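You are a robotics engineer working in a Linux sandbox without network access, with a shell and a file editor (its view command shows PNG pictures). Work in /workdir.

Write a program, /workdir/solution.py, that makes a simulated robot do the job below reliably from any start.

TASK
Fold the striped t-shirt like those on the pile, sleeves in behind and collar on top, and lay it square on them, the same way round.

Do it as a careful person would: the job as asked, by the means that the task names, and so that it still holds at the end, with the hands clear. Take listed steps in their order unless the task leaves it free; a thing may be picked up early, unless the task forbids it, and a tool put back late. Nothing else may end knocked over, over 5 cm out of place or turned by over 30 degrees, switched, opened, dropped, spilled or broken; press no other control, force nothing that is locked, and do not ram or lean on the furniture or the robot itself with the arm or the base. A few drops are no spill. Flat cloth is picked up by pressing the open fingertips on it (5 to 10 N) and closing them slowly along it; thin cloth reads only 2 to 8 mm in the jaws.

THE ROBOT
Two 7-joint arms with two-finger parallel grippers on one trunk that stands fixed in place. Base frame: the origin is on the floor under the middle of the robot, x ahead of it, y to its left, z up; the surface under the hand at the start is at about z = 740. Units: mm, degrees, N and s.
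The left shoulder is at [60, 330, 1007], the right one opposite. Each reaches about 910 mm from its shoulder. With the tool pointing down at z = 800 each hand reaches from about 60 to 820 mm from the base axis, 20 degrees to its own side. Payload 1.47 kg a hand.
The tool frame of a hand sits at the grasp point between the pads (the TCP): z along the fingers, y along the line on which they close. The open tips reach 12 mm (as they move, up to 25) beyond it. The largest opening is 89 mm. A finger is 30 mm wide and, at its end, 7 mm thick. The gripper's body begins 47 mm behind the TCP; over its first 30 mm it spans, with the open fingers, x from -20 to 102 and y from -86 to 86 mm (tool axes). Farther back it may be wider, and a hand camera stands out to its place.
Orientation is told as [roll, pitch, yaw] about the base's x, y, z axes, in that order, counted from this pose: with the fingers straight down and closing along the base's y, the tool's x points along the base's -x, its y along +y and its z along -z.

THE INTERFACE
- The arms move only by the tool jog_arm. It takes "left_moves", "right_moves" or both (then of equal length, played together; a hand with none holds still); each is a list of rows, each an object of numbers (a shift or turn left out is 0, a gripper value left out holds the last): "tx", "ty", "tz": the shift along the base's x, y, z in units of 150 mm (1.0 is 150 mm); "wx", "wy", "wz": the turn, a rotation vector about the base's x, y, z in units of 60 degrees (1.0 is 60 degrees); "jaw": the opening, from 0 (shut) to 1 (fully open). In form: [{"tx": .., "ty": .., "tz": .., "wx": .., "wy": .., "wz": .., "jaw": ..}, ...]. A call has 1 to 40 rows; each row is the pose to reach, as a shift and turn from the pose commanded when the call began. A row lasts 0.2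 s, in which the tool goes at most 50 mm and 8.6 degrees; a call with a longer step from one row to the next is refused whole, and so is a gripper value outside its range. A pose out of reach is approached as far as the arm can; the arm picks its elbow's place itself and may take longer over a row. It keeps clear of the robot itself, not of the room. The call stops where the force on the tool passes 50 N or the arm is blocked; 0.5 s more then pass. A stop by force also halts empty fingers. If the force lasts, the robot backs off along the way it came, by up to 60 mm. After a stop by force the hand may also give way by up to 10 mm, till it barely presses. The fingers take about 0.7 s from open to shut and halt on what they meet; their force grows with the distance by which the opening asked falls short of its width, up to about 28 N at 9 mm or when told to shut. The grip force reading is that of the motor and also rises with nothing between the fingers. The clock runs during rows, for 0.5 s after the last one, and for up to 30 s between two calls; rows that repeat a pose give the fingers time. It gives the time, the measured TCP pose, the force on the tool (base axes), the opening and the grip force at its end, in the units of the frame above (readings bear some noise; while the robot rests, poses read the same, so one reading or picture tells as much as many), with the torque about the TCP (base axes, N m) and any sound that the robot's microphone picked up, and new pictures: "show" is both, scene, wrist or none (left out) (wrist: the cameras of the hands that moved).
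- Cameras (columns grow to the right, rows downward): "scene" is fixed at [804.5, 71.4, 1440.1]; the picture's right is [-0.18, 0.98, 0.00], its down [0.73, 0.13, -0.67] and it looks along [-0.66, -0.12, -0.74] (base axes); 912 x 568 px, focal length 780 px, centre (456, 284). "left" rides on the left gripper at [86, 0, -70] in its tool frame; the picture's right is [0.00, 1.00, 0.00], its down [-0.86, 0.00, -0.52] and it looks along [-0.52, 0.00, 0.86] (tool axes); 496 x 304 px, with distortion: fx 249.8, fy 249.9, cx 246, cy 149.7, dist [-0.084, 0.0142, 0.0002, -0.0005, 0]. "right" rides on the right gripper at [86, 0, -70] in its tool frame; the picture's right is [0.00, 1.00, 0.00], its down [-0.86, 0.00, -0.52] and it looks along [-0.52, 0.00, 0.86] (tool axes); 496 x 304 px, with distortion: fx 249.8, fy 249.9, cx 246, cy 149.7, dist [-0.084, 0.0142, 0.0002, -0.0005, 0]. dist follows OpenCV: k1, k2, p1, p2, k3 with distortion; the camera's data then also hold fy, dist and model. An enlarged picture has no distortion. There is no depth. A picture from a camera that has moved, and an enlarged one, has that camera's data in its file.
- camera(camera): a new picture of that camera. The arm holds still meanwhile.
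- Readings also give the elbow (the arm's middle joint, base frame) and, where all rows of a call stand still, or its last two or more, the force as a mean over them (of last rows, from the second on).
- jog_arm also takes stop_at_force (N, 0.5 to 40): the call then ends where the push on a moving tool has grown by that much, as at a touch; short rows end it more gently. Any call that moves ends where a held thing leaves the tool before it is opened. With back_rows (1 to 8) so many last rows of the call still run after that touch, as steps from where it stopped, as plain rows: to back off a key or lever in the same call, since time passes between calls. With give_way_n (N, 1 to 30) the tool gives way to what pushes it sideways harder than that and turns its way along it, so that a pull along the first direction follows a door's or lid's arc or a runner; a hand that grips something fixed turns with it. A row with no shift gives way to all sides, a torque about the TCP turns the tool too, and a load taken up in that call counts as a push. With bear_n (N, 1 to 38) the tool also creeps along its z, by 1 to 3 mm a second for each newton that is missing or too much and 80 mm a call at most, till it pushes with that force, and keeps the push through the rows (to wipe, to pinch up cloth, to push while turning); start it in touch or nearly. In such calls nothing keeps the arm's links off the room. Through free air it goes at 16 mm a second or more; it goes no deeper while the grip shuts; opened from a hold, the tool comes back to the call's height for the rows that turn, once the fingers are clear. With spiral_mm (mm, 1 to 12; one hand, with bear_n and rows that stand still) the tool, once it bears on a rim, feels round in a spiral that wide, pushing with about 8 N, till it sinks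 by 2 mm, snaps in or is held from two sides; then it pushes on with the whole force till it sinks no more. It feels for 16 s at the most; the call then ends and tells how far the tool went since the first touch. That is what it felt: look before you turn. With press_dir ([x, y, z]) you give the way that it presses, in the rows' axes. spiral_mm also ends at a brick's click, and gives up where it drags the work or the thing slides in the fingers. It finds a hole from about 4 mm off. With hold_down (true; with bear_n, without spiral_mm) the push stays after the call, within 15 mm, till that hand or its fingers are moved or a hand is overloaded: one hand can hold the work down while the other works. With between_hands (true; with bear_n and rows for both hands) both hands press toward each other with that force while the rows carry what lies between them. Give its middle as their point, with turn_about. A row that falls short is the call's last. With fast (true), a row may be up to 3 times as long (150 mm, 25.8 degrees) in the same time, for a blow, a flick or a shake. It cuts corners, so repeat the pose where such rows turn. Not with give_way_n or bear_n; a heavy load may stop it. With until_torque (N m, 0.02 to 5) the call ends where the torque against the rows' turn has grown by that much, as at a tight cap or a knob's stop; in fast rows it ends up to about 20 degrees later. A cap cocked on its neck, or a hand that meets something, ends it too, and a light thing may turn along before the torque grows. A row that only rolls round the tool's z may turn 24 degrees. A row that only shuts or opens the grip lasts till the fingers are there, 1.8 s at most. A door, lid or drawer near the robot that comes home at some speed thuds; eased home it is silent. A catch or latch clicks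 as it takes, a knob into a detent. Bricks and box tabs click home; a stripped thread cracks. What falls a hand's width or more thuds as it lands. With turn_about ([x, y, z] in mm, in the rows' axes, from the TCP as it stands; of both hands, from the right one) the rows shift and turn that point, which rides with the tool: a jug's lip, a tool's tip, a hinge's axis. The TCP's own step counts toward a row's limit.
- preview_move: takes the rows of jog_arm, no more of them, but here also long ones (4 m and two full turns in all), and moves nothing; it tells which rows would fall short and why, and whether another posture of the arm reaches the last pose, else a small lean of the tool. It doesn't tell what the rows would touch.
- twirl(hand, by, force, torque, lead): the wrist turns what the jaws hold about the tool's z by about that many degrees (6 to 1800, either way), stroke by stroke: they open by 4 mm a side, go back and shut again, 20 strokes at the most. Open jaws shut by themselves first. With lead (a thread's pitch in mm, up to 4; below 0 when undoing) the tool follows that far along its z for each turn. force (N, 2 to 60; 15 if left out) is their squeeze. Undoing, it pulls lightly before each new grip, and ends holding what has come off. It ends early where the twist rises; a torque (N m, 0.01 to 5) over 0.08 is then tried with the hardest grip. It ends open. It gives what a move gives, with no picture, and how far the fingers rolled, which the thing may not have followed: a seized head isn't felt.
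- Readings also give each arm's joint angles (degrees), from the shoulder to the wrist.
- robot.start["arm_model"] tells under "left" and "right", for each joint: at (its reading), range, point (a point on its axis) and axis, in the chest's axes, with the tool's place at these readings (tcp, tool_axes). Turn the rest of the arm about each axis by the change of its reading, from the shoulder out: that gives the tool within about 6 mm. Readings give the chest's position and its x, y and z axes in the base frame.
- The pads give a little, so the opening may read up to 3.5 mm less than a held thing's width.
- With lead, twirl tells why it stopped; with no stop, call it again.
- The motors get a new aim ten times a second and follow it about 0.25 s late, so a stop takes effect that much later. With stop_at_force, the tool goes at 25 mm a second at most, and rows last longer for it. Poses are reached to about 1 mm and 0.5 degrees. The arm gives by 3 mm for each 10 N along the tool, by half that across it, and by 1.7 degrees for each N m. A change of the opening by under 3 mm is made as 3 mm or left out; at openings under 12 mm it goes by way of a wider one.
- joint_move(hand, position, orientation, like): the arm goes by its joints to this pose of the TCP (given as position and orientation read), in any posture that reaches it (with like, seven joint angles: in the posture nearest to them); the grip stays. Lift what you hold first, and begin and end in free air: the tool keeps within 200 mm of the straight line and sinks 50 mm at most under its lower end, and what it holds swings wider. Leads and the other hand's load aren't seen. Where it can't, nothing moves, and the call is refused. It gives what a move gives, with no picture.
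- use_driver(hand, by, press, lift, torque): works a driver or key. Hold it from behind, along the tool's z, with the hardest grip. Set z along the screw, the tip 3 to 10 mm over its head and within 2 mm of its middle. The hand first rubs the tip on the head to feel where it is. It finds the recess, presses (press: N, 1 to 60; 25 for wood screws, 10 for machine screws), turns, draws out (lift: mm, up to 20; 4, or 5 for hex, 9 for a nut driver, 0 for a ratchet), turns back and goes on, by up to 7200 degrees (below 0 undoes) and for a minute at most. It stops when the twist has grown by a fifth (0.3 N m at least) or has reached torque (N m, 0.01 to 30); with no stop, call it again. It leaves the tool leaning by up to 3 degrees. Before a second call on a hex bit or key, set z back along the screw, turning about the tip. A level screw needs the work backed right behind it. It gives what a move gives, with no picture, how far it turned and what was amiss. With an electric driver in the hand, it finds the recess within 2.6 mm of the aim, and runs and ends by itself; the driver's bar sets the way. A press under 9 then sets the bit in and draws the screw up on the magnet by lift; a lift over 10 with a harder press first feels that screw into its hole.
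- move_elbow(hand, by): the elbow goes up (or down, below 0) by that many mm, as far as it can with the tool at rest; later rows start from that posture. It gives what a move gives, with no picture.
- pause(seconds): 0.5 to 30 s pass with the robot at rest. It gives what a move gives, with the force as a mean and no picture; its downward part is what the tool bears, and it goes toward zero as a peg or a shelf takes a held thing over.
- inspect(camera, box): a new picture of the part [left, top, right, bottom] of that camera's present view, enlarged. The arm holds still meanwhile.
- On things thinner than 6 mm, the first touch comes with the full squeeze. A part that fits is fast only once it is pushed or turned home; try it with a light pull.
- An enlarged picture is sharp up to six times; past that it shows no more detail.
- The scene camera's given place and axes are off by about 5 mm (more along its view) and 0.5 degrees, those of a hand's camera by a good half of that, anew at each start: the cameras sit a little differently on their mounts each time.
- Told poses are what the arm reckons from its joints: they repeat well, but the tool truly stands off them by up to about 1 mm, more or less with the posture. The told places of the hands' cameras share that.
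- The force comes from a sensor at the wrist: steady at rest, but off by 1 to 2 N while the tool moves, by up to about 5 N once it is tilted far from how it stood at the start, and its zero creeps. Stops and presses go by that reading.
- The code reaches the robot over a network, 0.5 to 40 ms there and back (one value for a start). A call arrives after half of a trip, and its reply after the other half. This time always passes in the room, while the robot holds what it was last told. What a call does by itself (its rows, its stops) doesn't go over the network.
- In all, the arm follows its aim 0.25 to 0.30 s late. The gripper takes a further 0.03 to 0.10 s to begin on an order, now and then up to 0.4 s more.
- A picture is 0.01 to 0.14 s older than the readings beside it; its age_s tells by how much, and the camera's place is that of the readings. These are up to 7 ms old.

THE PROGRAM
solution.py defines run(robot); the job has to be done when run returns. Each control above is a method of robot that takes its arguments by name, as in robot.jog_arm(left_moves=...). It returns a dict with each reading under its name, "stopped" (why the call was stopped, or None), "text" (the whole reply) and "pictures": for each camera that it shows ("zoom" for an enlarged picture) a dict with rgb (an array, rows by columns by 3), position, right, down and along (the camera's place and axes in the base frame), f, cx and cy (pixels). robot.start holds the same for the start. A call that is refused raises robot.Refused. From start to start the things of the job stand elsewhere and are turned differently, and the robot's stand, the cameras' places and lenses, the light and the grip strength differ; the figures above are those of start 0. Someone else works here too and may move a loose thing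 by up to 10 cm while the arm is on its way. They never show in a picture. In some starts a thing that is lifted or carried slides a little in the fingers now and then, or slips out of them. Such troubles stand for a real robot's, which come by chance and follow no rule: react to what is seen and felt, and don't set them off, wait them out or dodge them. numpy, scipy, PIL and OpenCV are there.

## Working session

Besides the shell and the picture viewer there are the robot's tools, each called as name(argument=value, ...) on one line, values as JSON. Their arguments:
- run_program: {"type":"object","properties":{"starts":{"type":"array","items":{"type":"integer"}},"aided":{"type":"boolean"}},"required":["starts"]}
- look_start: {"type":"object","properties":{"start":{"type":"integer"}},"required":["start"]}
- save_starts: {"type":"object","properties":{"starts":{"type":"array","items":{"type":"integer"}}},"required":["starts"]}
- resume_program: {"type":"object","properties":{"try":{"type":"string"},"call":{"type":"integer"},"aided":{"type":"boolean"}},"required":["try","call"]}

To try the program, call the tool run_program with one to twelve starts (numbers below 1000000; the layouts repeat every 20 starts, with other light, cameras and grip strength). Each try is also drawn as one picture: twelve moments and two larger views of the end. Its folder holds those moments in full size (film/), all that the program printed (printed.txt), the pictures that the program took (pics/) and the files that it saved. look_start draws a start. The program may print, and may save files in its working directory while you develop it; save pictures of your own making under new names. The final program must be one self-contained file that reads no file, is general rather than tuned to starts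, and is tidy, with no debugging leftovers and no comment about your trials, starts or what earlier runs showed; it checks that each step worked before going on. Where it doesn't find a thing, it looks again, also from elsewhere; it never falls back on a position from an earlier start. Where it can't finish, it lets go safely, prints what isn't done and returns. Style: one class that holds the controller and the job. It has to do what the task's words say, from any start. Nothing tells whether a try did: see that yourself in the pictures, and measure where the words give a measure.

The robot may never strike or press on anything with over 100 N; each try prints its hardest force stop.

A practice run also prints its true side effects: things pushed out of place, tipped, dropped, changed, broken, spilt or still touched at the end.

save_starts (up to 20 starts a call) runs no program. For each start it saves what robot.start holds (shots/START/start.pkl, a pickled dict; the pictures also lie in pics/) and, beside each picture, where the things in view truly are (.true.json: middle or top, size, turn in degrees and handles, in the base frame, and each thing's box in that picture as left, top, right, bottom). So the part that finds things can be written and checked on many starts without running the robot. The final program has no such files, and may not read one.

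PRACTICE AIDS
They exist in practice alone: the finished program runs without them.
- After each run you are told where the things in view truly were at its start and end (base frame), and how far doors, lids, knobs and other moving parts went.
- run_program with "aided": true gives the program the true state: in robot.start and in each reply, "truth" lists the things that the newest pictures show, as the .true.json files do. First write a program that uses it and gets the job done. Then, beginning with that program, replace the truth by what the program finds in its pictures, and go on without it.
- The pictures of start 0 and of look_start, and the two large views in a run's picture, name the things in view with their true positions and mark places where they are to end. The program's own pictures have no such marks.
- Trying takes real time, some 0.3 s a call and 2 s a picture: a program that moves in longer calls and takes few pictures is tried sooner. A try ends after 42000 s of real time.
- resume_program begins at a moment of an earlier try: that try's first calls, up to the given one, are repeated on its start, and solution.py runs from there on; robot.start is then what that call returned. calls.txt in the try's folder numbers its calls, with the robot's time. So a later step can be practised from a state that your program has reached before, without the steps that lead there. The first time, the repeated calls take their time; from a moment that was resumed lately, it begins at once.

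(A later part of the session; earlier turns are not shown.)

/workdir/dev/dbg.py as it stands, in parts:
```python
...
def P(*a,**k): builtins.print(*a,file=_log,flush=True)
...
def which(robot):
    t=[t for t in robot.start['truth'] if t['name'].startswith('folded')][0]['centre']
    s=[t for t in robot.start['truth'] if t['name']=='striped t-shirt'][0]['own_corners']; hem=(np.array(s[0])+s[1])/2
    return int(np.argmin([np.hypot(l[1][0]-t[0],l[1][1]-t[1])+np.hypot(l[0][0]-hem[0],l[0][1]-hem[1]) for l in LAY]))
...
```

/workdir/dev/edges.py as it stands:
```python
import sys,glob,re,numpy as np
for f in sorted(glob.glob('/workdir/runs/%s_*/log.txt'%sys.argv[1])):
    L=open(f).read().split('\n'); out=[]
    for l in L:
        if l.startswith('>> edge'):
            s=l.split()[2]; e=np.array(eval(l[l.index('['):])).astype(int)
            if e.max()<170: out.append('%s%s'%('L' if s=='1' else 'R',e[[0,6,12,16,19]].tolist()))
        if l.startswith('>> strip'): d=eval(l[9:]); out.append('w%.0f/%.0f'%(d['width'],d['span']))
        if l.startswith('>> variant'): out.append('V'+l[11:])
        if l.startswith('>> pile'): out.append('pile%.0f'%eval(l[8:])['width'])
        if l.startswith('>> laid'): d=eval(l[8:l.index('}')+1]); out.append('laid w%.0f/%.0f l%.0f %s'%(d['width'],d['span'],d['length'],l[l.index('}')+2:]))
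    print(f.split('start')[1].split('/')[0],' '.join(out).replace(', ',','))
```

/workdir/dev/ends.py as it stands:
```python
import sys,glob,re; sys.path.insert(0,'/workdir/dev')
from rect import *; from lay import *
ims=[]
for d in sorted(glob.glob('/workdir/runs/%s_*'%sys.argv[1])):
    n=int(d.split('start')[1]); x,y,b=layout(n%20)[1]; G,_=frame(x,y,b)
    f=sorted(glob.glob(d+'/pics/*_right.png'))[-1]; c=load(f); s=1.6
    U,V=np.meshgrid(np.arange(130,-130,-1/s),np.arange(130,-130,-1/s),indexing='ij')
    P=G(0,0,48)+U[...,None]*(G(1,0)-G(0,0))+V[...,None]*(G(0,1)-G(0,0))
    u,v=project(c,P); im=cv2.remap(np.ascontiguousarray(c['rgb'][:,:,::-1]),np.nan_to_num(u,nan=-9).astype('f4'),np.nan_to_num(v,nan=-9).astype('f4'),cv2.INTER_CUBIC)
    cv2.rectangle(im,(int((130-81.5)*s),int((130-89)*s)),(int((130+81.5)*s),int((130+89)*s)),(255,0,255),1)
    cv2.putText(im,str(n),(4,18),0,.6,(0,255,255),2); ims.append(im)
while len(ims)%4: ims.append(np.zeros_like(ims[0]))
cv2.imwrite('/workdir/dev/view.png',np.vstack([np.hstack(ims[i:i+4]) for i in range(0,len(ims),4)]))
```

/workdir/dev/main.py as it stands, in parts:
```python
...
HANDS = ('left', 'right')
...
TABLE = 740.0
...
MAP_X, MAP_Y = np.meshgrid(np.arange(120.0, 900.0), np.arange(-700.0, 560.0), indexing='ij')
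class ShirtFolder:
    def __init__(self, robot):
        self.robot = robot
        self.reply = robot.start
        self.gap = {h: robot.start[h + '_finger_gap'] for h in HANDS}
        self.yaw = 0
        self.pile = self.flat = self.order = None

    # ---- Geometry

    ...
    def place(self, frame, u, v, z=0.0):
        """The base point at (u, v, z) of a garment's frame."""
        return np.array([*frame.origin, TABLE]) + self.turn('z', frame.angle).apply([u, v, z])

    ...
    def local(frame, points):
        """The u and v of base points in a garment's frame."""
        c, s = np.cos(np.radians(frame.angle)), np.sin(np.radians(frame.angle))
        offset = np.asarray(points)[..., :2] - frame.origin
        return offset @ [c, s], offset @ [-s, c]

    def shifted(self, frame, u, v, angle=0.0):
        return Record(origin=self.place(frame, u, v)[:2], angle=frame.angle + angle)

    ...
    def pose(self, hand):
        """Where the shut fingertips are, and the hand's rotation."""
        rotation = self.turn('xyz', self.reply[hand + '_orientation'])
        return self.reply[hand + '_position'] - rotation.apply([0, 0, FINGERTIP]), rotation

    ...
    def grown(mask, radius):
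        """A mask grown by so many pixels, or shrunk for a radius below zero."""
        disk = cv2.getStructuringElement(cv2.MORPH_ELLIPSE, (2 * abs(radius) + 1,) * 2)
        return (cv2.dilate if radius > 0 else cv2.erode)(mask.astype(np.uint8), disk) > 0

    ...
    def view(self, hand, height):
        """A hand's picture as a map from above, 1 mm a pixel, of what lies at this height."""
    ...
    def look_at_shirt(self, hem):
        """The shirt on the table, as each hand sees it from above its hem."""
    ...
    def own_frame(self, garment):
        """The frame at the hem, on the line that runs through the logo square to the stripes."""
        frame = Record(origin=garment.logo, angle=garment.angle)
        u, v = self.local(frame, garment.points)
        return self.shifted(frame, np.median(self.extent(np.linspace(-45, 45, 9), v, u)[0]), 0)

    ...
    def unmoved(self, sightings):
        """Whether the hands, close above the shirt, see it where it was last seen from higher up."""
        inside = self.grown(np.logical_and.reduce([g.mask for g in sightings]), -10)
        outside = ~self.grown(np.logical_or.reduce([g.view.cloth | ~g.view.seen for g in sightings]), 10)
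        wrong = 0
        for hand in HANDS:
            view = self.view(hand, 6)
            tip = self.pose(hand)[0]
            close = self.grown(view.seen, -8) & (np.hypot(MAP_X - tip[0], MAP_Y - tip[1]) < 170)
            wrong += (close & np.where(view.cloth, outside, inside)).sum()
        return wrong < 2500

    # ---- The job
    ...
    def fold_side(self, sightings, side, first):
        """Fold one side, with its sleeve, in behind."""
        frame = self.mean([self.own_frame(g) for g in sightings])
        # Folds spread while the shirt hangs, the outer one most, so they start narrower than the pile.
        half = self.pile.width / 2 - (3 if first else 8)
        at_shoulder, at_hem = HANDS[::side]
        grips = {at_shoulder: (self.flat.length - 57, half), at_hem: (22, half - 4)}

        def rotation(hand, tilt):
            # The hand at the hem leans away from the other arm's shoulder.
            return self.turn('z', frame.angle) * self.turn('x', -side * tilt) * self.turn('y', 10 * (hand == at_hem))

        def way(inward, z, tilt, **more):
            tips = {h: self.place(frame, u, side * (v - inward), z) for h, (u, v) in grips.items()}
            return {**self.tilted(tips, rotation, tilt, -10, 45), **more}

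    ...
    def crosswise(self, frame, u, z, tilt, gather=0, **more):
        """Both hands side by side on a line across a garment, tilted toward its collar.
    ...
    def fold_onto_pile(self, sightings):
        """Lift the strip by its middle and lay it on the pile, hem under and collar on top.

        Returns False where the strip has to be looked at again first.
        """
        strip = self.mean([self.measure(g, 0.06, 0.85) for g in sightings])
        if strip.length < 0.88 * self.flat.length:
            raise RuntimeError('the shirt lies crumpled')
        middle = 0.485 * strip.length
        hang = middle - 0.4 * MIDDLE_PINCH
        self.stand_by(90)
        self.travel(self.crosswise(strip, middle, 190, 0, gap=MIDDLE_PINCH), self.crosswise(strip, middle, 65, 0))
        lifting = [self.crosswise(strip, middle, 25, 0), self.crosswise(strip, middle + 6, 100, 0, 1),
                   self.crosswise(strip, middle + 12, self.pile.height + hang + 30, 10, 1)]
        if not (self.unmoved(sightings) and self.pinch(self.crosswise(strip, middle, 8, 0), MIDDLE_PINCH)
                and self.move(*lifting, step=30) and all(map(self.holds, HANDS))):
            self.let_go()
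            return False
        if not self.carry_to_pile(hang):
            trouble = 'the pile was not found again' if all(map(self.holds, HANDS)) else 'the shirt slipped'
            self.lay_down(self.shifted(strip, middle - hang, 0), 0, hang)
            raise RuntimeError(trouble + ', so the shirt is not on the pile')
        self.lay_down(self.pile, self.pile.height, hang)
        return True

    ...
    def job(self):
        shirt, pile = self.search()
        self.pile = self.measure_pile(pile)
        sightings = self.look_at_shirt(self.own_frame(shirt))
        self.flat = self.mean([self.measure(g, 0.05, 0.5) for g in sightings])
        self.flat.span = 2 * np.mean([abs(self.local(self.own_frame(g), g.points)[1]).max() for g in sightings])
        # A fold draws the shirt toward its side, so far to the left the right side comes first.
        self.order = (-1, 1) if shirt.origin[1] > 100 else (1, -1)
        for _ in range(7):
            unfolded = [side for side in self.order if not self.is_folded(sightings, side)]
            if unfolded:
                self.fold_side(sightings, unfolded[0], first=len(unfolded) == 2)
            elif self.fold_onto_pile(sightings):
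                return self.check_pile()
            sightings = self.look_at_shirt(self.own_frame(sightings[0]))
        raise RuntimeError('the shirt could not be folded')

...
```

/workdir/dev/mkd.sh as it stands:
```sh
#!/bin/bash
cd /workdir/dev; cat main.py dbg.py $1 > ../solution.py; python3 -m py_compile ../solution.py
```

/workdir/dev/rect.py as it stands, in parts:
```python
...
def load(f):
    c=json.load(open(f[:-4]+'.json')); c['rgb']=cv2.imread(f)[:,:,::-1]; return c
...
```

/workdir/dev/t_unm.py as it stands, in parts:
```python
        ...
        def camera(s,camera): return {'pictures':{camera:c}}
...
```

View /workdir/dev/view.png

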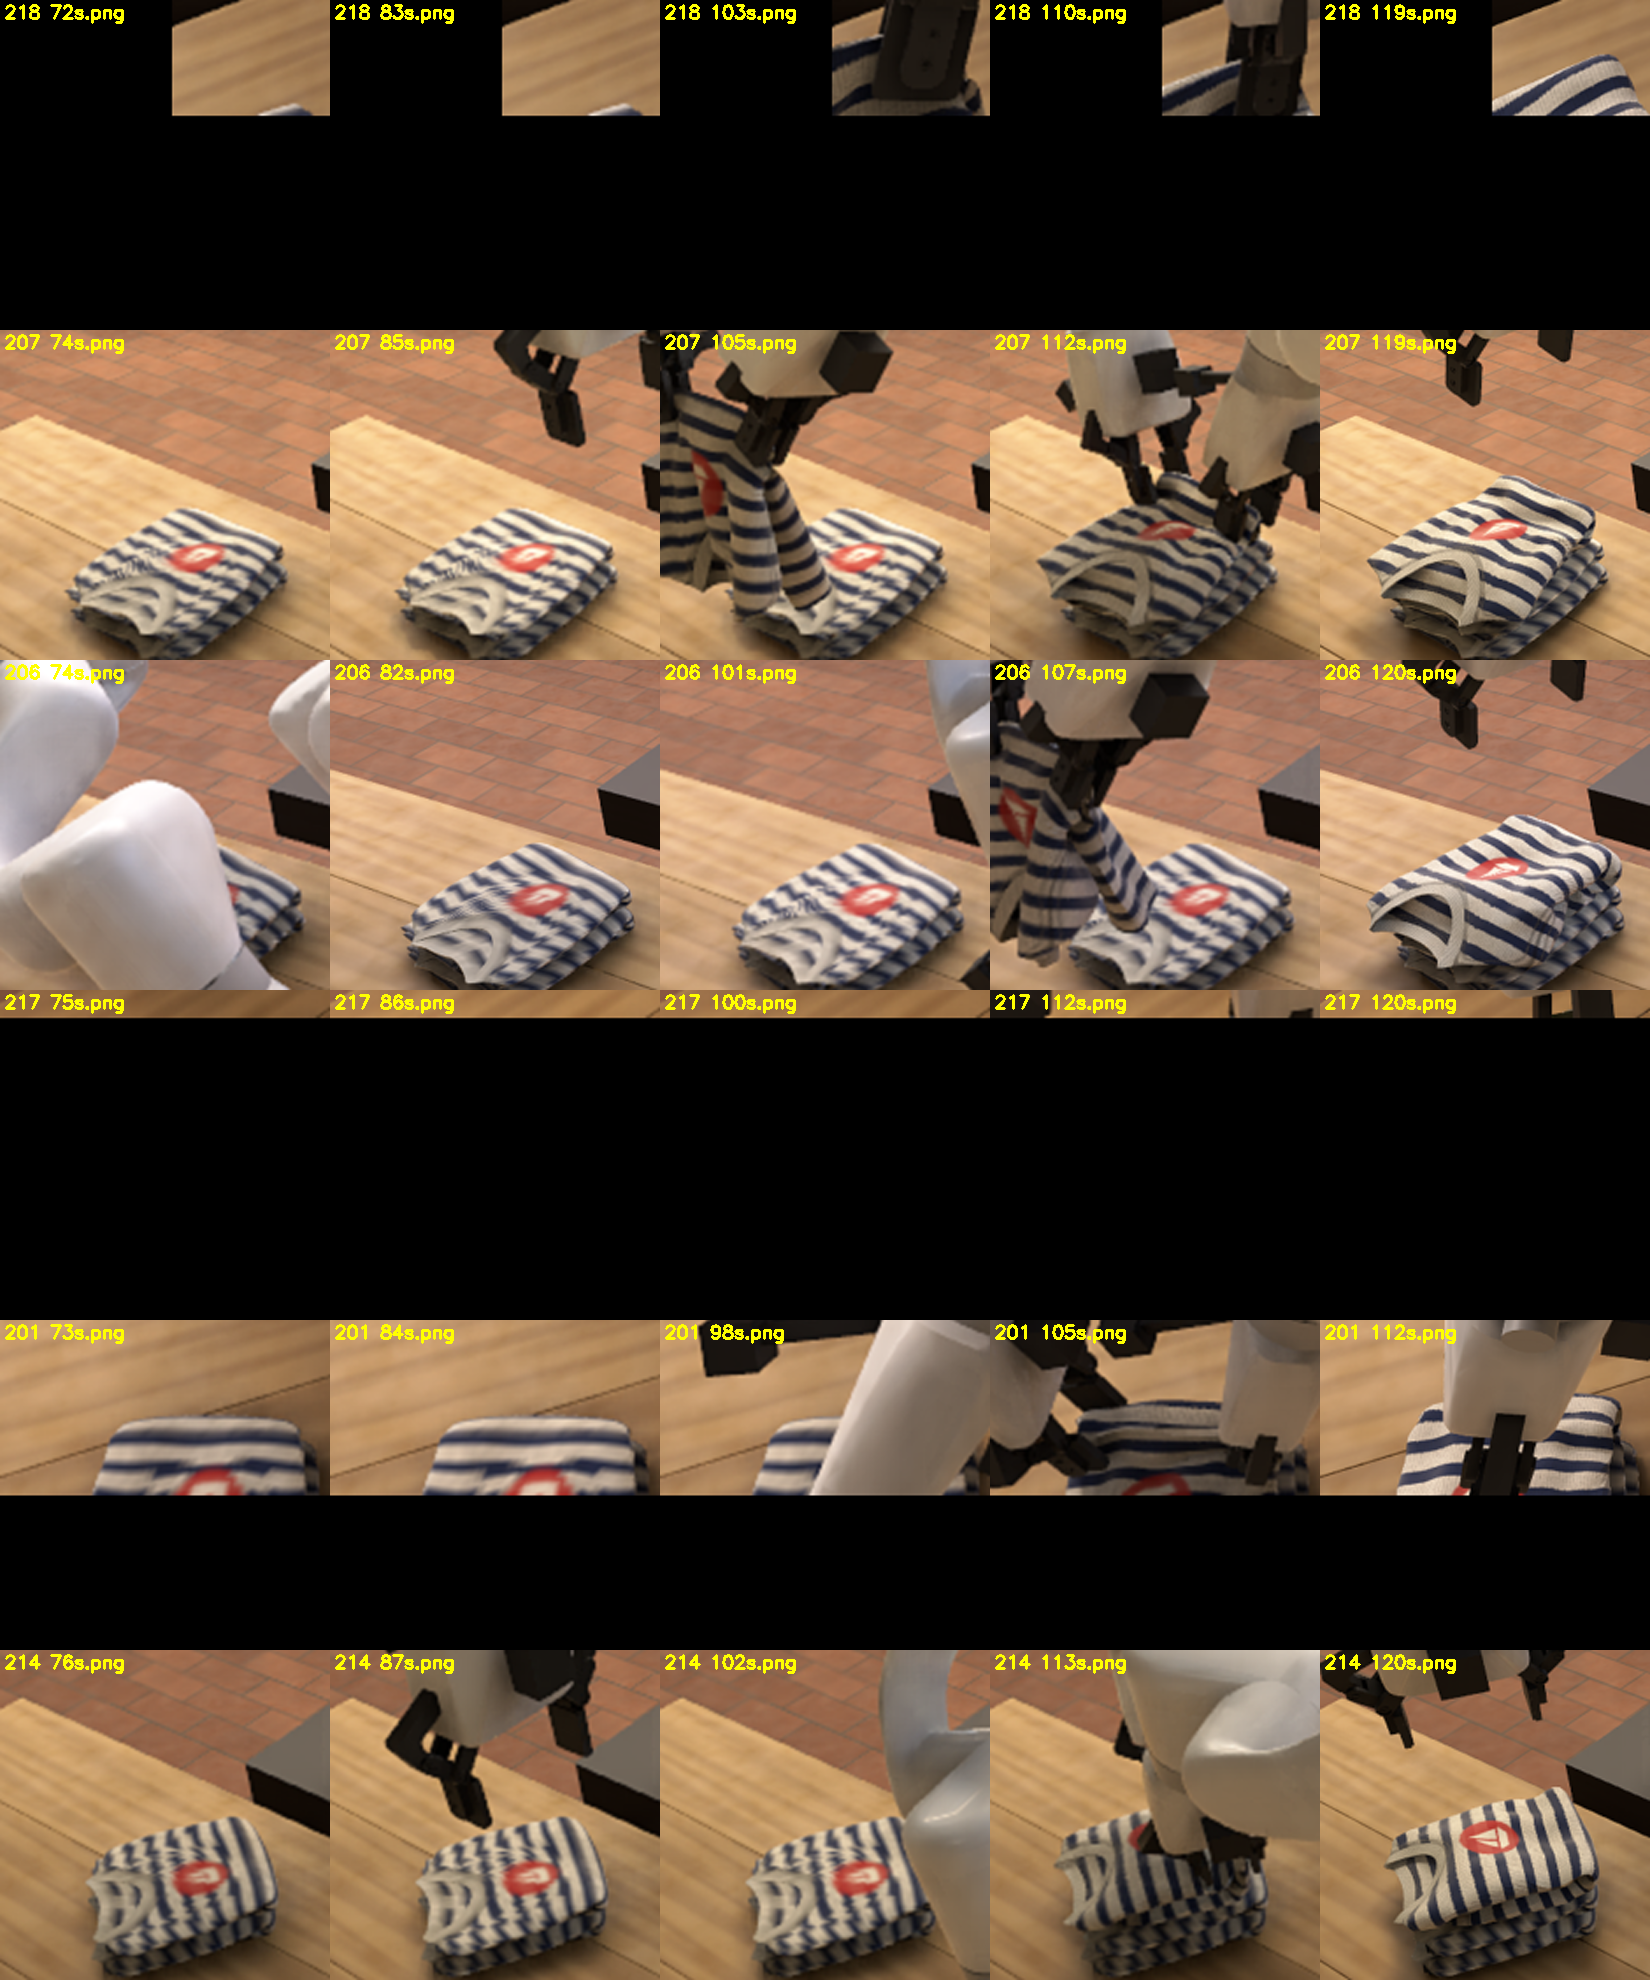

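```bash
cd /workdir/runs; ls 022_start160/pics | tail -8; grep -l "top_z" -r 022_start160 | head; python3 -c "
import json
print(json.dumps(json.load(open('/workdir/shots/140/pics/000_scene.true.json'))['things'],indent=0)[:1800].replace('\n',' '))"; grep -h "TRUE" 022_start1[46]*/log.txt | awk '{print $(NF-1)}' | tr '\n' ' '; grep -h "top" 01[0-3]*/printed.txt 01[0-3]*/log.txt 2>/dev/null| tail -12 | cut -c1-250
```

```text
092_left.json
092_left.png
093_scene.json
093_scene.png
099_right.json
099_right.png
100_right.json
100_right.png
022_start160/solution.py
[ { "name": "striped t-shirt", "centre": [ 461.0, -4.0, 742.0 ], "corners": [ [ 267.0, 112.0, 742.0 ], [ 292.0, -156.0, 744.0 ], [ 568.0, -204.0, 743.0 ], [ 528.0, 212.0, 743.0 ] ], "top_z": 749.0, "own_corners": [ [ 267.0, 112.0, 742.0 ], [ 292.0, -156.0, 744.0 ], [ 568.0, -204.0, 743.0 ], [ 528.0, 212.0, 743.0 ] ], "lies_open": 1.0, "neck": [ 621.0, 11.0, 742.0 ], "box": [ 207, 341, 643, 568 ] }, { "name": "folded striped t-shirt", "centre": [ 414.0, -357.0, 770.0 ], "size": [ 163.0, 178.0, 20.0 ], "yaw": -104.0, "tilt": 0, "foot_top_z": [ 760.0, 780.0 ], "box": [ 113, 268, 293, 392 ] }, { "name": "folded striped t-shirt", "centre": [ 422.0, -363.0, 750.0 ], "size": [ 163.0, 178.0, 20.0 ], "yaw": -107.0, "tilt": 0, "foot_top_z": [ 738.0, 762.0 ], "box": [ 117, 328, 294, 411 ] } ]
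749.0 759.0 764.0 749.0 759.0 765.0 749.0 759.0 762.0 749.0 759.0 764.0 749.0 759.0 764.0 749.0 759.0 766.0 [{'name': 'striped t-shirt', 'centre': [444.0, 81.0, 747.0], 'top_z': 770.0, 'own_corners': [[283.0, 117.0, 742.0], [297.0, 16.0, 742.0], [508.0, 117.0, 746.0], [515.0, 68.0, 741.0]], 'lies_open': 0.52, 'neck': [581.0, 97.0, 742.0]}]
up         t=70.8 real=354 stop=None
[{'name': 'striped t-shirt', 'centre': [450.0, 82.0, 898.0], 'top_z': 982.0, 'own_corners': [[419.0, 128.0, 806.0], [438.0, 33.0, 808.0], [451.0, 100.0, 867.0], [438.0, 126.0, 849.0]], 'lies_open': 0.14, 'neck': [475.0, 84.0, 815.0]}]
carry      t=74.8 real=437 stop=None
[{'name': 'striped t-shirt', 'centre': [534.0, -361.0, 899.0], 'top_z': 984.0, 'own_corners': [[512.0, -312.0, 807.0], [519.0, -402.0, 808.0], [538.0, -346.0, 865.0], [528.0, -317.0, 851.0]], 'lies_open': 0.14, 'neck': [560.0, -363.0, 818.0]}]
down       t=77.6 real=496 stop=None
[{'name': 'striped t-shirt', 'centre': [470.0, -358.0, 825.0], 'top_z': 898.0, 'own_corners': [[503.0, -305.0, 789.0], [512.0, -406.0, 788.0], [473.0, -348.0, 785.0], [475.0, -312.0, 789.0]], 'lies_open': 0.21, 'neck': [540.0, -362.0, 765.0]}]
down       t=79.1 real=538 stop=None
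[{'name': 'striped t-shirt', 'centre': [435.0, -357.0, 795.0], 'top_z': 828.0, 'own_corners': [[494.0, -307.0, 794.0], [501.0, -403.0, 793.0], [467.0, -341.0, 786.0], [473.0, -310.0, 790.0]], 'lies_open': 0.29, 'neck': [525.0, -365.0, 782.0]}]
off        t=81.9 real=574 stop=None
go         t=84.2 real=579 stop=None
[{'name': 'striped t-shirt', 'centre': [435.0, -357.0, 794.0], 'top_z': 815.0, 'own_corners': [[496.0, -308.0, 792.0], [503.0, -404.0, 792.0], [467.0, -341.0, 785.0], [473.0, -310.0, 789.0]], 'lies_open': 0.31, 'neck': [526.0, -366.0, 782.0]}]
```

```bash
cd /workdir/dev; python3 - <<'EOF'
s=open('main.py').read()
def rep(a,b,n=1):
    global s
    assert s.count(a)==n,(a,s.count(a))
    s=s.replace(a,b)
rep('''            view = self.view(hand, 6)
            tip = self.pose(hand)[0]
            close = self.grown(view.seen, -8) & (np.hypot(MAP_X - tip[0], MAP_Y - tip[1]) < 170)
            wrong += (close & np.where(view.cloth, outside, inside)).sum()
        return wrong < 2500
''','''            view = self.view(hand, 8)
            steep = np.hypot(MAP_X - view.eye[0], MAP_Y - view.eye[1]) < 1.3 * (view.eye[2] - TABLE)
            wrong += (steep & self.grown(view.seen, -8) & np.where(view.cloth, outside, inside)).sum()
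        # Two looks from above that agree outweigh a small difference seen from here.
        return wrong < (4000 if self.seen_twice else 900)
''')
rep('''        self.pile = self.flat = self.order = None
''','''        self.pile = self.flat = self.order = None
        self.seen_twice = False
''')
rep('''            sightings = self.look_at_shirt(self.own_frame(sightings[0]))
''','''            before, sightings = sightings[0], self.look_at_shirt(self.own_frame(sightings[0]))
            self.seen_twice = np.linalg.norm(sightings[0].origin - before.origin) < 6
''')
rep("(3 if first else 8)","(7 if first else 12)")
rep('''        grips = {at_shoulder: (self.flat.length - 57, half), at_hem: (22, half - 4)}
''','''        grips = {at_shoulder: self.flat.length - 57, at_hem: 22}
''')
rep("self.place(frame, u, side * (v - inward), z) for h, (u, v) in grips.items()}","self.place(frame, u, side * (half - inward), z) for h, u in grips.items()}")
rep("0.485 * strip.length","0.495 * strip.length")
open('main.py','w').write(s)
EOF
cat > test1.py <<'EOF'

class T(Dbg):
    fake=None; slip=None; count=0
    def measure_pile(self,g):
        p=super().measure_pile(g)
        if self.fake:
            u,v=self.local(p.logo,p.origin); m=self.shifted(p.logo,*self.fake)
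            p.angle+=self.fake[2]; p.logo.origin,p.logo.angle=m.origin,m.angle; p.origin=self.place(m,u,v)[:2]; P('>> faked',self.fake)
        return p
    def move(self,*ways,**kw):
        import sys
        who=sys._getframe(1).f_code.co_name
        if self.slip and who==self.slip[0] and len(ways)>=3 and all(map(self.holds,HANDS)):
            self.count+=1
            if self.count==self.slip[1]:
                super().move(*ways[:self.slip[2]],**kw); h=self.slip[3]
                self.reply=self.robot.jog_arm(**{h+'_moves':[{'jaw':0.25}]}); self.reply=self.robot.jog_arm(**{h+'_moves':[{'tz':0.15},{'tz':0.3}]}); self.reply=self.robot.jog_arm(**{h+'_moves':[{'jaw':0}]})
                P('>> slipped',self.slip); return False
        return super().move(*ways,**kw)
    def top(self,tag):
        for t in self.robot.camera(camera='right').get('truth',[]):
            if t['name']=='striped t-shirt': P('>> top',tag,t['top_z'],t['centre'],t['lies_open'])
        self.robot.camera(camera='scene')
    def check_pile(self):
        try: super().check_pile()
        except RuntimeError as e: P('>> check',e)
        self.top('before'); p=self.pile
        eye=self.pose('right')
        self.move(self.crosswise(p,24,p.height+150,0,gap=24),self.crosswise(p,24,p.height+50,0))
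        self.move(self.crosswise(p,24,p.height+5,0),step=10,stop_at_force=5); P('>> pat z',[round(self.pose(h)[0][2]-780) for h in HANDS])
        self.move(self.crosswise(p,24,p.height+60,0),self.crosswise(p,24,p.height+150,0),step=20)
        try: super().check_pile()
        except RuntimeError as e: P('>> check',e)
        self.top('after')
def run(robot):
    d=T(robot); i=which(robot)
    d.fake={15:(70,20,10),0:(-80,0,-8),12:(0,70,0)}.get(i)
    d.slip={2:('fold_side',1,2,'left'),4:('fold_side',2,4,'left'),19:('fold_onto_pile',1,1,'right')}.get(i)
    d.run()
EOF
./mkd.sh test1.py
```

```text
(no output)
```

run_program(starts=[218,207,206,209,211,213,215,200,212,202,204,219], aided=true)

```text
start 218: the program ran to its end; ended at 135 s after 76 calls; force stops 0; side effects: none; picture: runs/024_start218/film.png
truly, at the start (base frame, mm): striped t-shirt middle [450.0, 54.0, 742.0], its own corners (two of the hem, then the upper outer ends) [[253.0, 164.0, 742.0], [287.0, -103.0, 744.0], [564.0, -143.0, 743.0], [511.0, 272.0, 743.0]], the middle of its top edge [610.0, 74.0, 742.0], 100% lying open; folded striped t-shirt middle [444.0, -358.0, 770.0], turned -93.0 degrees; folded striped t-shirt middle [452.0, -358.0, 750.0], turned -95.0 degrees
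truly, at the end (base frame, mm): striped t-shirt middle [431.0, -359.0, 796.0], its own corners (two of the hem, then the upper outer ends) [[515.0, -327.0, 784.0], [482.0, -388.0, 794.0], [460.0, -327.0, 800.0], [454.0, -375.0, 789.0]], the middle of its top edge [522.0, -360.0, 782.0], 27% lying open; folded striped t-shirt middle [444.0, -358.0, 770.0], turned -93.0 degrees; folded striped t-shirt middle [452.0, -358.0, 750.0], turned -95.0 degrees

start 207: the program ran to its end; ended at 134 s after 76 calls; force stops 0; side effects: none; picture: runs/024_start207/film.png
truly, at the start (base frame, mm): striped t-shirt middle [520.0, -23.0, 742.0], its own corners (two of the hem, then the upper outer ends) [[355.0, 132.0, 742.0], [323.0, -135.0, 744.0], [582.0, -241.0, 743.0], [631.0, 174.0, 743.0]], the middle of its top edge [679.0, -42.0, 742.0], 100% lying open; folded striped t-shirt middle [420.0, -390.0, 770.0], turned -88.0 degrees; folded striped t-shirt middle [428.0, -387.0, 750.0], turned -91.0 degrees
truly, at the end (base frame, mm): striped t-shirt middle [405.0, -391.0, 794.0], its own corners (two of the hem, then the upper outer ends) [[488.0, -339.0, 784.0], [466.0, -414.0, 794.0], [438.0, -346.0, 802.0], [435.0, -404.0, 785.0]], the middle of its top edge [490.0, -386.0, 782.0], 27% lying open; folded striped t-shirt middle [420.0, -390.0, 770.0], turned -88.0 degrees; folded striped t-shirt middle [428.0, -387.0, 750.0], turned -91.0 degrees

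start 206: the program ran to its end; ended at 130 s after 76 calls; force stops 0; side effects: none; picture: runs/024_start206/film.png
truly, at the start (base frame, mm): striped t-shirt middle [467.0, 12.0, 742.0], its own corners (two of the hem, then the upper outer ends) [[272.0, 128.0, 742.0], [299.0, -140.0, 744.0], [574.0, -188.0, 743.0], [533.0, 228.0, 743.0]], the middle of its top edge [627.0, 27.0, 742.0], 100% lying open; folded striped t-shirt middle [404.0, -352.0, 770.0], turned -102.0 degrees; folded striped t-shirt middle [413.0, -358.0, 750.0], turned -104.0 degrees
truly, at the end (base frame, mm): striped t-shirt middle [393.0, -355.0, 794.0], its own corners (two of the hem, then the upper outer ends) [[475.0, -344.0, 789.0], [450.0, -384.0, 786.0], [437.0, -314.0, 802.0], [415.0, -382.0, 804.0]], the middle of its top edge [481.0, -374.0, 782.0], 28% lying open; folded striped t-shirt middle [404.0, -352.0, 770.0], turned -102.0 degrees; folded striped t-shirt middle [413.0, -358.0, 750.0], turned -104.0 degrees

start 209: the program ran to its end; ended at 137 s after 76 calls; force stops 0; side effects: none; picture: runs/024_start209/film.png
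truly, at the start (base frame, mm): striped t-shirt middle [457.0, 6.0, 742.0], its own corners (two of the hem, then the upper outer ends) [[278.0, 145.0, 742.0], [272.0, -124.0, 744.0], [540.0, -205.0, 743.0], [549.0, 213.0, 743.0]], the middle of its top edge [617.0, 2.0, 742.0], 100% lying open; folded striped t-shirt middle [411.0, -368.0, 770.0], turned -92.0 degrees; folded striped t-shirt middle [419.0, -368.0, 750.0], turned -95.0 degrees
truly, at the end (base frame, mm): striped t-shirt middle [400.0, -368.0, 793.0], its own corners (two of the hem, then the upper outer ends) [[478.0, -347.0, 784.0], [453.0, -391.0, 794.0], [433.0, -334.0, 795.0], [426.0, -404.0, 789.0]], the middle of its top edge [493.0, -360.0, 782.0], 28% lying open; folded striped t-shirt middle [411.0, -368.0, 770.0], turned -92.0 degrees; folded striped t-shirt middle [419.0, -368.0, 750.0], turned -95.0 degrees

start 211: the program ran to its end; ended at 135 s after 76 calls; force stops 0; side effects: none; picture: runs/024_start211/film.png
truly, at the start (base frame, mm): striped t-shirt middle [453.0, 42.0, 742.0], its own corners (two of the hem, then the upper outer ends) [[267.0, 172.0, 742.0], [274.0, -97.0, 744.0], [546.0, -164.0, 743.0], [534.0, 254.0, 743.0]], the middle of its top edge [613.0, 47.0, 742.0], 100% lying open; folded striped t-shirt middle [453.0, -363.0, 770.0], turned -90.0 degrees; folded striped t-shirt middle [461.0, -361.0, 750.0], turned -93.0 degrees
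truly, at the end (base frame, mm): striped t-shirt middle [446.0, -364.0, 795.0], its own corners (two of the hem, then the upper outer ends) [[529.0, -328.0, 786.0], [509.0, -380.0, 790.0], [463.0, -322.0, 795.0], [467.0, -388.0, 800.0]], the middle of its top edge [534.0, -361.0, 783.0], 26% lying open; folded striped t-shirt middle [453.0, -363.0, 770.0], turned -90.0 degrees; folded striped t-shirt middle [461.0, -361.0, 750.0], turned -93.0 degrees

start 213: the program ran to its end; ended at 127 s after 76 calls; force stops 0; side effects: none; picture: runs/024_start213/film.png
truly, at the start (base frame, mm): striped t-shirt middle [519.0, 15.0, 742.0], its own corners (two of the hem, then the upper outer ends) [[321.0, 126.0, 742.0], [355.0, -141.0, 744.0], [632.0, -181.0, 743.0], [579.0, 234.0, 743.0]], the middle of its top edge [678.0, 36.0, 742.0], 100% lying open; folded striped t-shirt middle [437.0, -376.0, 770.0], turned -90.0 degrees; folded striped t-shirt middle [445.0, -374.0, 750.0], turned -92.0 degrees
truly, at the end (base frame, mm): striped t-shirt middle [428.0, -376.0, 793.0], its own corners (two of the hem, then the upper outer ends) [[506.0, -361.0, 789.0], [487.0, -412.0, 795.0], [455.0, -322.0, 802.0], [480.0, -400.0, 789.0]], the middle of its top edge [518.0, -373.0, 782.0], 28% lying open; folded striped t-shirt middle [437.0, -376.0, 770.0], turned -90.0 degrees; folded striped t-shirt middle [445.0, -374.0, 750.0], turned -92.0 degrees

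start 215: the program ran to its end; ended at 137 s after 79 calls; force stops 0; side effects: none; picture: runs/024_start215/film.png
truly, at the start (base frame, mm): striped t-shirt middle [488.0, 81.0, 742.0], its own corners (two of the hem, then the upper outer ends) [[292.0, 196.0, 742.0], [321.0, -72.0, 744.0], [597.0, -117.0, 743.0], [552.0, 299.0, 743.0]], the middle of its top edge [648.0, 98.0, 742.0], 100% lying open; folded striped t-shirt middle [432.0, -293.0, 770.0], turned -79.0 degrees; folded striped t-shirt middle [441.0, -281.0, 750.0], turned -82.0 degrees
truly, at the end (base frame, mm): striped t-shirt middle [421.0, -298.0, 794.0], its own corners (two of the hem, then the upper outer ends) [[496.0, -256.0, 784.0], [474.0, -319.0, 800.0], [455.0, -255.0, 795.0], [452.0, -314.0, 791.0]], the middle of its top edge [508.0, -282.0, 782.0], 27% lying open; folded striped t-shirt middle [432.0, -293.0, 770.0], turned -79.0 degrees; folded striped t-shirt middle [441.0, -281.0, 750.0], turned -82.0 degrees

start 200: the program ran to its end; ended at 137 s after 82 calls; force stops 0; side effects: none; picture: runs/024_start200/film.png
truly, at the start (base frame, mm): striped t-shirt middle [461.0, -4.0, 742.0], its own corners (two of the hem, then the upper outer ends) [[267.0, 112.0, 742.0], [292.0, -156.0, 744.0], [568.0, -204.0, 743.0], [528.0, 212.0, 743.0]], the middle of its top edge [621.0, 11.0, 742.0], 100% lying open; folded striped t-shirt middle [414.0, -357.0, 770.0], turned -104.0 degrees; folded striped t-shirt middle [422.0, -363.0, 750.0], turned -107.0 degrees
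truly, at the end (base frame, mm): striped t-shirt middle [402.0, -355.0, 796.0], its own corners (two of the hem, then the upper outer ends) [[479.0, -335.0, 786.0], [443.0, -378.0, 786.0], [447.0, -319.0, 799.0], [424.0, -370.0, 787.0]], the middle of its top edge [491.0, -373.0, 782.0], 27% lying open; folded striped t-shirt middle [414.0, -357.0, 770.0], turned -104.0 degrees; folded striped t-shirt middle [422.0, -363.0, 750.0], turned -107.0 degrees

start 212: the program ran to its end; ended at 133 s after 76 calls; force stops 0; side effects: none; picture: runs/024_start212/film.png
truly, at the start (base frame, mm): striped t-shirt middle [487.0, 41.0, 742.0], its own corners (two of the hem, then the upper outer ends) [[286.0, 146.0, 742.0], [327.0, -120.0, 744.0], [605.0, -152.0, 743.0], [541.0, 261.0, 743.0]], the middle of its top edge [646.0, 65.0, 742.0], 100% lying open; folded striped t-shirt middle [517.0, -367.0, 770.0], turned -97.0 degrees; folded striped t-shirt middle [525.0, -370.0, 750.0], turned -99.0 degrees
truly, at the end (base frame, mm): striped t-shirt middle [505.0, -366.0, 797.0], its own corners (two of the hem, then the upper outer ends) [[589.0, -346.0, 783.0], [565.0, -398.0, 782.0], [542.0, -333.0, 805.0], [539.0, -406.0, 797.0]], the middle of its top edge [589.0, -368.0, 782.0], 26% lying open; folded striped t-shirt middle [517.0, -367.0, 770.0], turned -97.0 degrees; folded striped t-shirt middle [525.0, -370.0, 750.0], turned -99.0 degrees

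start 202: the program ran to its end; ended at 159 s after 95 calls; force stops 0; side effects: none; picture: runs/024_start202/film.png
truly, at the start (base frame, mm): striped t-shirt middle [500.0, 29.0, 742.0], its own corners (two of the hem, then the upper outer ends) [[298.0, 131.0, 742.0], [344.0, -134.0, 744.0], [622.0, -162.0, 743.0], [552.0, 250.0, 743.0]], the middle of its top edge [659.0, 56.0, 742.0], 100% lying open; folded striped t-shirt middle [350.0, -336.0, 770.0], turned -90.0 degrees; folded striped t-shirt middle [358.0, -333.0, 750.0], turned -92.0 degrees
truly, at the end (base frame, mm): striped t-shirt middle [341.0, -339.0, 796.0], its own corners (two of the hem, then the upper outer ends) [[411.0, -306.0, 783.0], [406.0, -376.0, 784.0], [366.0, -323.0, 799.0], [355.0, -373.0, 794.0]], the middle of its top edge [430.0, -336.0, 782.0], 25% lying open; folded striped t-shirt middle [350.0, -336.0, 770.0], turned -90.0 degrees; folded striped t-shirt middle [358.0, -333.0, 750.0], turned -92.0 degrees

start 204: the program ran to its end; ended at 83 s after 55 calls; force stops 0; side effects: none; picture: runs/024_start204/film.png
truly, at the start (base frame, mm): striped t-shirt middle [445.0, 73.0, 742.0], its own corners (two of the hem, then the upper outer ends) [[234.0, 155.0, 742.0], [306.0, -105.0, 744.0], [585.0, -105.0, 743.0], [474.0, 298.0, 743.0]], the middle of its top edge [601.0, 116.0, 742.0], 100% lying open; folded striped t-shirt middle [397.0, -356.0, 770.0], turned -95.0 degrees; folded striped t-shirt middle [405.0, -358.0, 750.0], turned -98.0 degrees
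truly, at the end (base frame, mm): striped t-shirt middle [472.0, 98.0, 755.0], its own corners (two of the hem, then the upper outer ends) [[307.0, 54.0, 742.0], [330.0, 69.0, 752.0], [548.0, 120.0, 745.0], [528.0, 83.0, 741.0]], the middle of its top edge [592.0, 84.0, 742.0], 34% lying open
Not done: the shirt could not be seen lying face up

start 219: the program ran to its end; ended at 121 s after 70 calls; force stops 0; side effects: none; picture: runs/024_start219/film.png
truly, at the start (base frame, mm): striped t-shirt middle [470.0, -37.0, 742.0], its own corners (two of the hem, then the upper outer ends) [[295.0, 107.0, 742.0], [281.0, -162.0, 744.0], [547.0, -250.0, 743.0], [568.0, 167.0, 743.0]], the middle of its top edge [630.0, -45.0, 742.0], 100% lying open; folded striped t-shirt middle [354.0, -413.0, 770.0], turned -80.0 degrees; folded striped t-shirt middle [363.0, -402.0, 750.0], turned -82.0 degrees
truly, at the end (base frame, mm): striped t-shirt middle [465.0, -25.0, 750.0], its own corners (two of the hem, then the upper outer ends) [[320.0, 16.0, 742.0], [315.0, -27.0, 741.0], [532.0, -14.0, 745.0], [511.0, -60.0, 747.0]], the middle of its top edge [596.0, -42.0, 742.0], 43% lying open
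Not done: the shirt lies crumpled
```

```bash
cd /workdir/dev; python3 edges.py 024; grep -c FAIL ../runs/024_*/log.txt; for d in ../runs/024_*; do echo ${d##*start}; grep -h ">> top\|pat z\|>> check\|faked\|slipped\|follow\|unmoved False" $d/log.txt | cut -c1-130; done; python3 ends.py 024
```

```text
200 pile159 L[71,72,73,77,78] L[75,74,74,75,75] R[71,68,69,69,70] w143/148 laid w151/156 l190 [-11.0,8.0,1.0,-1.0] [94.0,-8.0] laid w151/156 l192 [-13.0,8.0,2.0,1.0] [96.0,-6.0]
202 pile159 L[76,75,87,115,75] L[62,67,68,70,68] L[77,74,67,66,64] R[67,64,66,67,68] w136/146 laid w149/154 l184 [-7.0,1.0,2.0,-5.0] [87.0,-0.0] laid w149/154 l186 [-11.0,-0.0,3.0,-5.0] [87.0,-1.0]
204 pile160 L[65,67,69,73,75]
206 pile161 L[74,74,76,79,81] L[78,78,79,82,83] R[72,68,68,67,66] w147/152 laid w160/164 l188 [-8.0,7.0,-6.0,-3.0] [85.0,-11.0] laid w160/164 l189 [-12.0,5.0,-7.0,-4.0] [85.0,-10.0]
207 pile159 L[64,66,69,72,73] L[76,75,75,76,75] R[73,72,74,73,74] w148/152 laid w154/165 l183 [-9.0,2.0,-2.0,1.0] [85.0,-1.0] laid w154/166 l185 [-16.0,-4.0,-3.0,1.0] [86.0,1.0]
209 pile159 L[68,69,69,72,75] L[72,72,68,68,70] R[69,69,70,73,74] w140/146 laid w148/159 l188 [-5.0,11.0,6.0,5.0] [91.0,1.0] laid w149/160 l192 [-10.0,10.0,7.0,6.0] [93.0,2.0]
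211 pile160 L[66,67,70,76,77] L[77,76,75,75,75] R[67,65,67,68,69] w142/148 laid w150/164 l186 [-9.0,-1.0,0.0,2.0] [84.0,-7.0] laid w151/164 l187 [-11.0,-2.0,0.0,2.0] [84.0,-6.0]
212 pile159 L[61,64,65,69,70] L[73,70,66,65,64] R[70,70,71,73,74] w139/144 laid w147/157 l182 [-3.0,8.0,16.0,14.0] [84.0,2.0] laid w148/158 l185 [-4.0,7.0,15.0,13.0] [85.0,4.0]
213 pile159 L[69,70,71,73,76] L[72,70,67,68,68] R[72,72,71,71,71] w141/145 laid w151/166 l187 [-9.0,4.0,4.0,8.0] [87.0,-3.0] laid w151/166 l189 [-13.0,3.0,4.0,9.0] [89.0,-2.0]
215 pile160 L[65,67,67,70,73] L[70,69,67,67,66] R[70,70,74,75,74] w140/144 laid w154/171 l185 [2.0,14.0,-5.0,4.0] [82.0,0.0] laid w154/171 l189 [-2.0,13.0,-5.0,4.0] [84.0,0.0]
218 pile159 L[67,69,71,76,79] L[74,74,71,72,71] R[70,70,72,74,75] w143/148 laid w151/157 l192 [-14.0,4.0,3.0,0.0] [92.0,0.0] laid w152/158 l192 [-14.0,3.0,2.0,-0.0] [91.0,-0.0]
219 pile161 L[70,70,73,77,80] L[76,74,74,75,76] R[70,71,71,70,70] w145/150 L[72,69,72,75,0] R[73,73,73,73,0] w144/150
../runs/024_start200/log.txt:0
../runs/024_start202/log.txt:1
../runs/024_start204/log.txt:0
../runs/024_start206/log.txt:1
../runs/024_start207/log.txt:1
../runs/024_start209/log.txt:1
../runs/024_start211/log.txt:1
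../runs/024_start212/log.txt:0
../runs/024_start213/log.txt:1
../runs/024_start215/log.txt:1
../runs/024_start218/log.txt:0
../runs/024_start219/log.txt:0
200
>> faked (-80, 0, -8)
>> follow False {'origin': [252.2, -305.1], 'angle': -22.1, 'width': 159.3, 'length': 174.1, 'span': 160.8, 'height': 44.5}
>> follow False {'origin': [252.2, -305.1], 'angle': -22.1, 'width': 159.3, 'length': 174.1, 'span': 160.8, 'height': 44.5}
>> follow True {'origin': [328.8, -333.6], 'angle': -14.6, 'width': 159.3, 'length': 174.1, 'span': 160.8, 'height': 44.5}
>> top before 827.0 [403.0, -355.0, 798.0] 0.27
>> pat z [10, 11]
>> top after 819.0 [402.0, -355.0, 796.0] 0.27
202
>> slipped ('fold_side', 1, 2, 'left')
>> follow True {'origin': [266.3, -334.9], 'angle': 1.1, 'width': 159.1, 'length': 175.6, 'span': 161.4, 'height': 39.6}
>> top before 824.0 [342.0, -338.0, 799.0] 0.25
>> pat z [8, 9]
>> top after 820.0 [341.0, -339.0, 796.0] 0.25
204
>> slipped ('fold_side', 2, 4, 'left')
206
>> follow True {'origin': [318.9, -333.3], 'angle': -10.9, 'width': 160.6, 'length': 175.7, 'span': 162.7, 'height': 38.7}
>> top before 821.0 [395.0, -355.0, 796.0] 0.27
>> pat z [10, 11]
>> top after 816.0 [393.0, -355.0, 794.0] 0.28
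207
>> follow True {'origin': [332.0, -392.1], 'angle': 1.6, 'width': 159.2, 'length': 174.4, 'span': 161.9, 'height': 35.6}
>> top before 816.0 [410.0, -391.0, 796.0] 0.27
>> pat z [11, 10]
>> top after 816.0 [405.0, -391.0, 794.0] 0.27
209
>> follow True {'origin': [323.4, -364.5], 'angle': -2.5, 'width': 159.3, 'length': 174.8, 'span': 161.9, 'height': 36.3}
>> top before 819.0 [402.0, -368.0, 795.0] 0.27
>> pat z [10, 10]
>> top after 814.0 [400.0, -368.0, 793.0] 0.28
211
>> follow True {'origin': [367.8, -359.5], 'angle': 0.5, 'width': 160.1, 'length': 175.7, 'span': 162.2, 'height': 34.9}
>> top before 819.0 [447.0, -364.0, 796.0] 0.25
>> pat z [9, 11]
>> top after 817.0 [446.0, -364.0, 795.0] 0.26
212
>> faked (0, 70, 0)
>> follow True {'origin': [430.1, -360.5], 'angle': -6.1, 'width': 158.8, 'length': 173.8, 'span': 160.8, 'height': 46.3}
>> top before 832.0 [506.0, -366.0, 800.0] 0.25
>> pat z [11, 12]
>> top after 823.0 [505.0, -366.0, 797.0] 0.26
213
>> follow True {'origin': [352.2, -376.3], 'angle': 0.6, 'width': 159.1, 'length': 175.3, 'span': 162.3, 'height': 43.5}
>> top before 821.0 [429.0, -377.0, 795.0] 0.27
>> pat z [11, 10]
>> top after 814.0 [428.0, -376.0, 793.0] 0.28
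215
>> faked (70, 20, 10)
>> follow False {'origin': [417.1, -290.0], 'angle': 20.9, 'width': 160.4, 'length': 175.7, 'span': 162.1, 'height': 33.8}
>> follow True {'origin': [340.5, -312.3], 'angle': 11.0, 'width': 160.4, 'length': 175.7, 'span': 162.1, 'height': 33.8}
>> top before 817.0 [422.0, -298.0, 796.0] 0.27
>> pat z [9, 10]
>> top after 815.0 [421.0, -298.0, 794.0] 0.27
218
>> follow True {'origin': [358.2, -353.8], 'angle': -2.0, 'width': 159.3, 'length': 174.4, 'span': 161.8, 'height': 46.5}
>> top before 826.0 [432.0, -359.0, 799.0] 0.26
>> pat z [11, 12]
>> top after 818.0 [431.0, -359.0, 796.0] 0.27
219
>> slipped ('fold_onto_pile', 1, 1, 'right')
```

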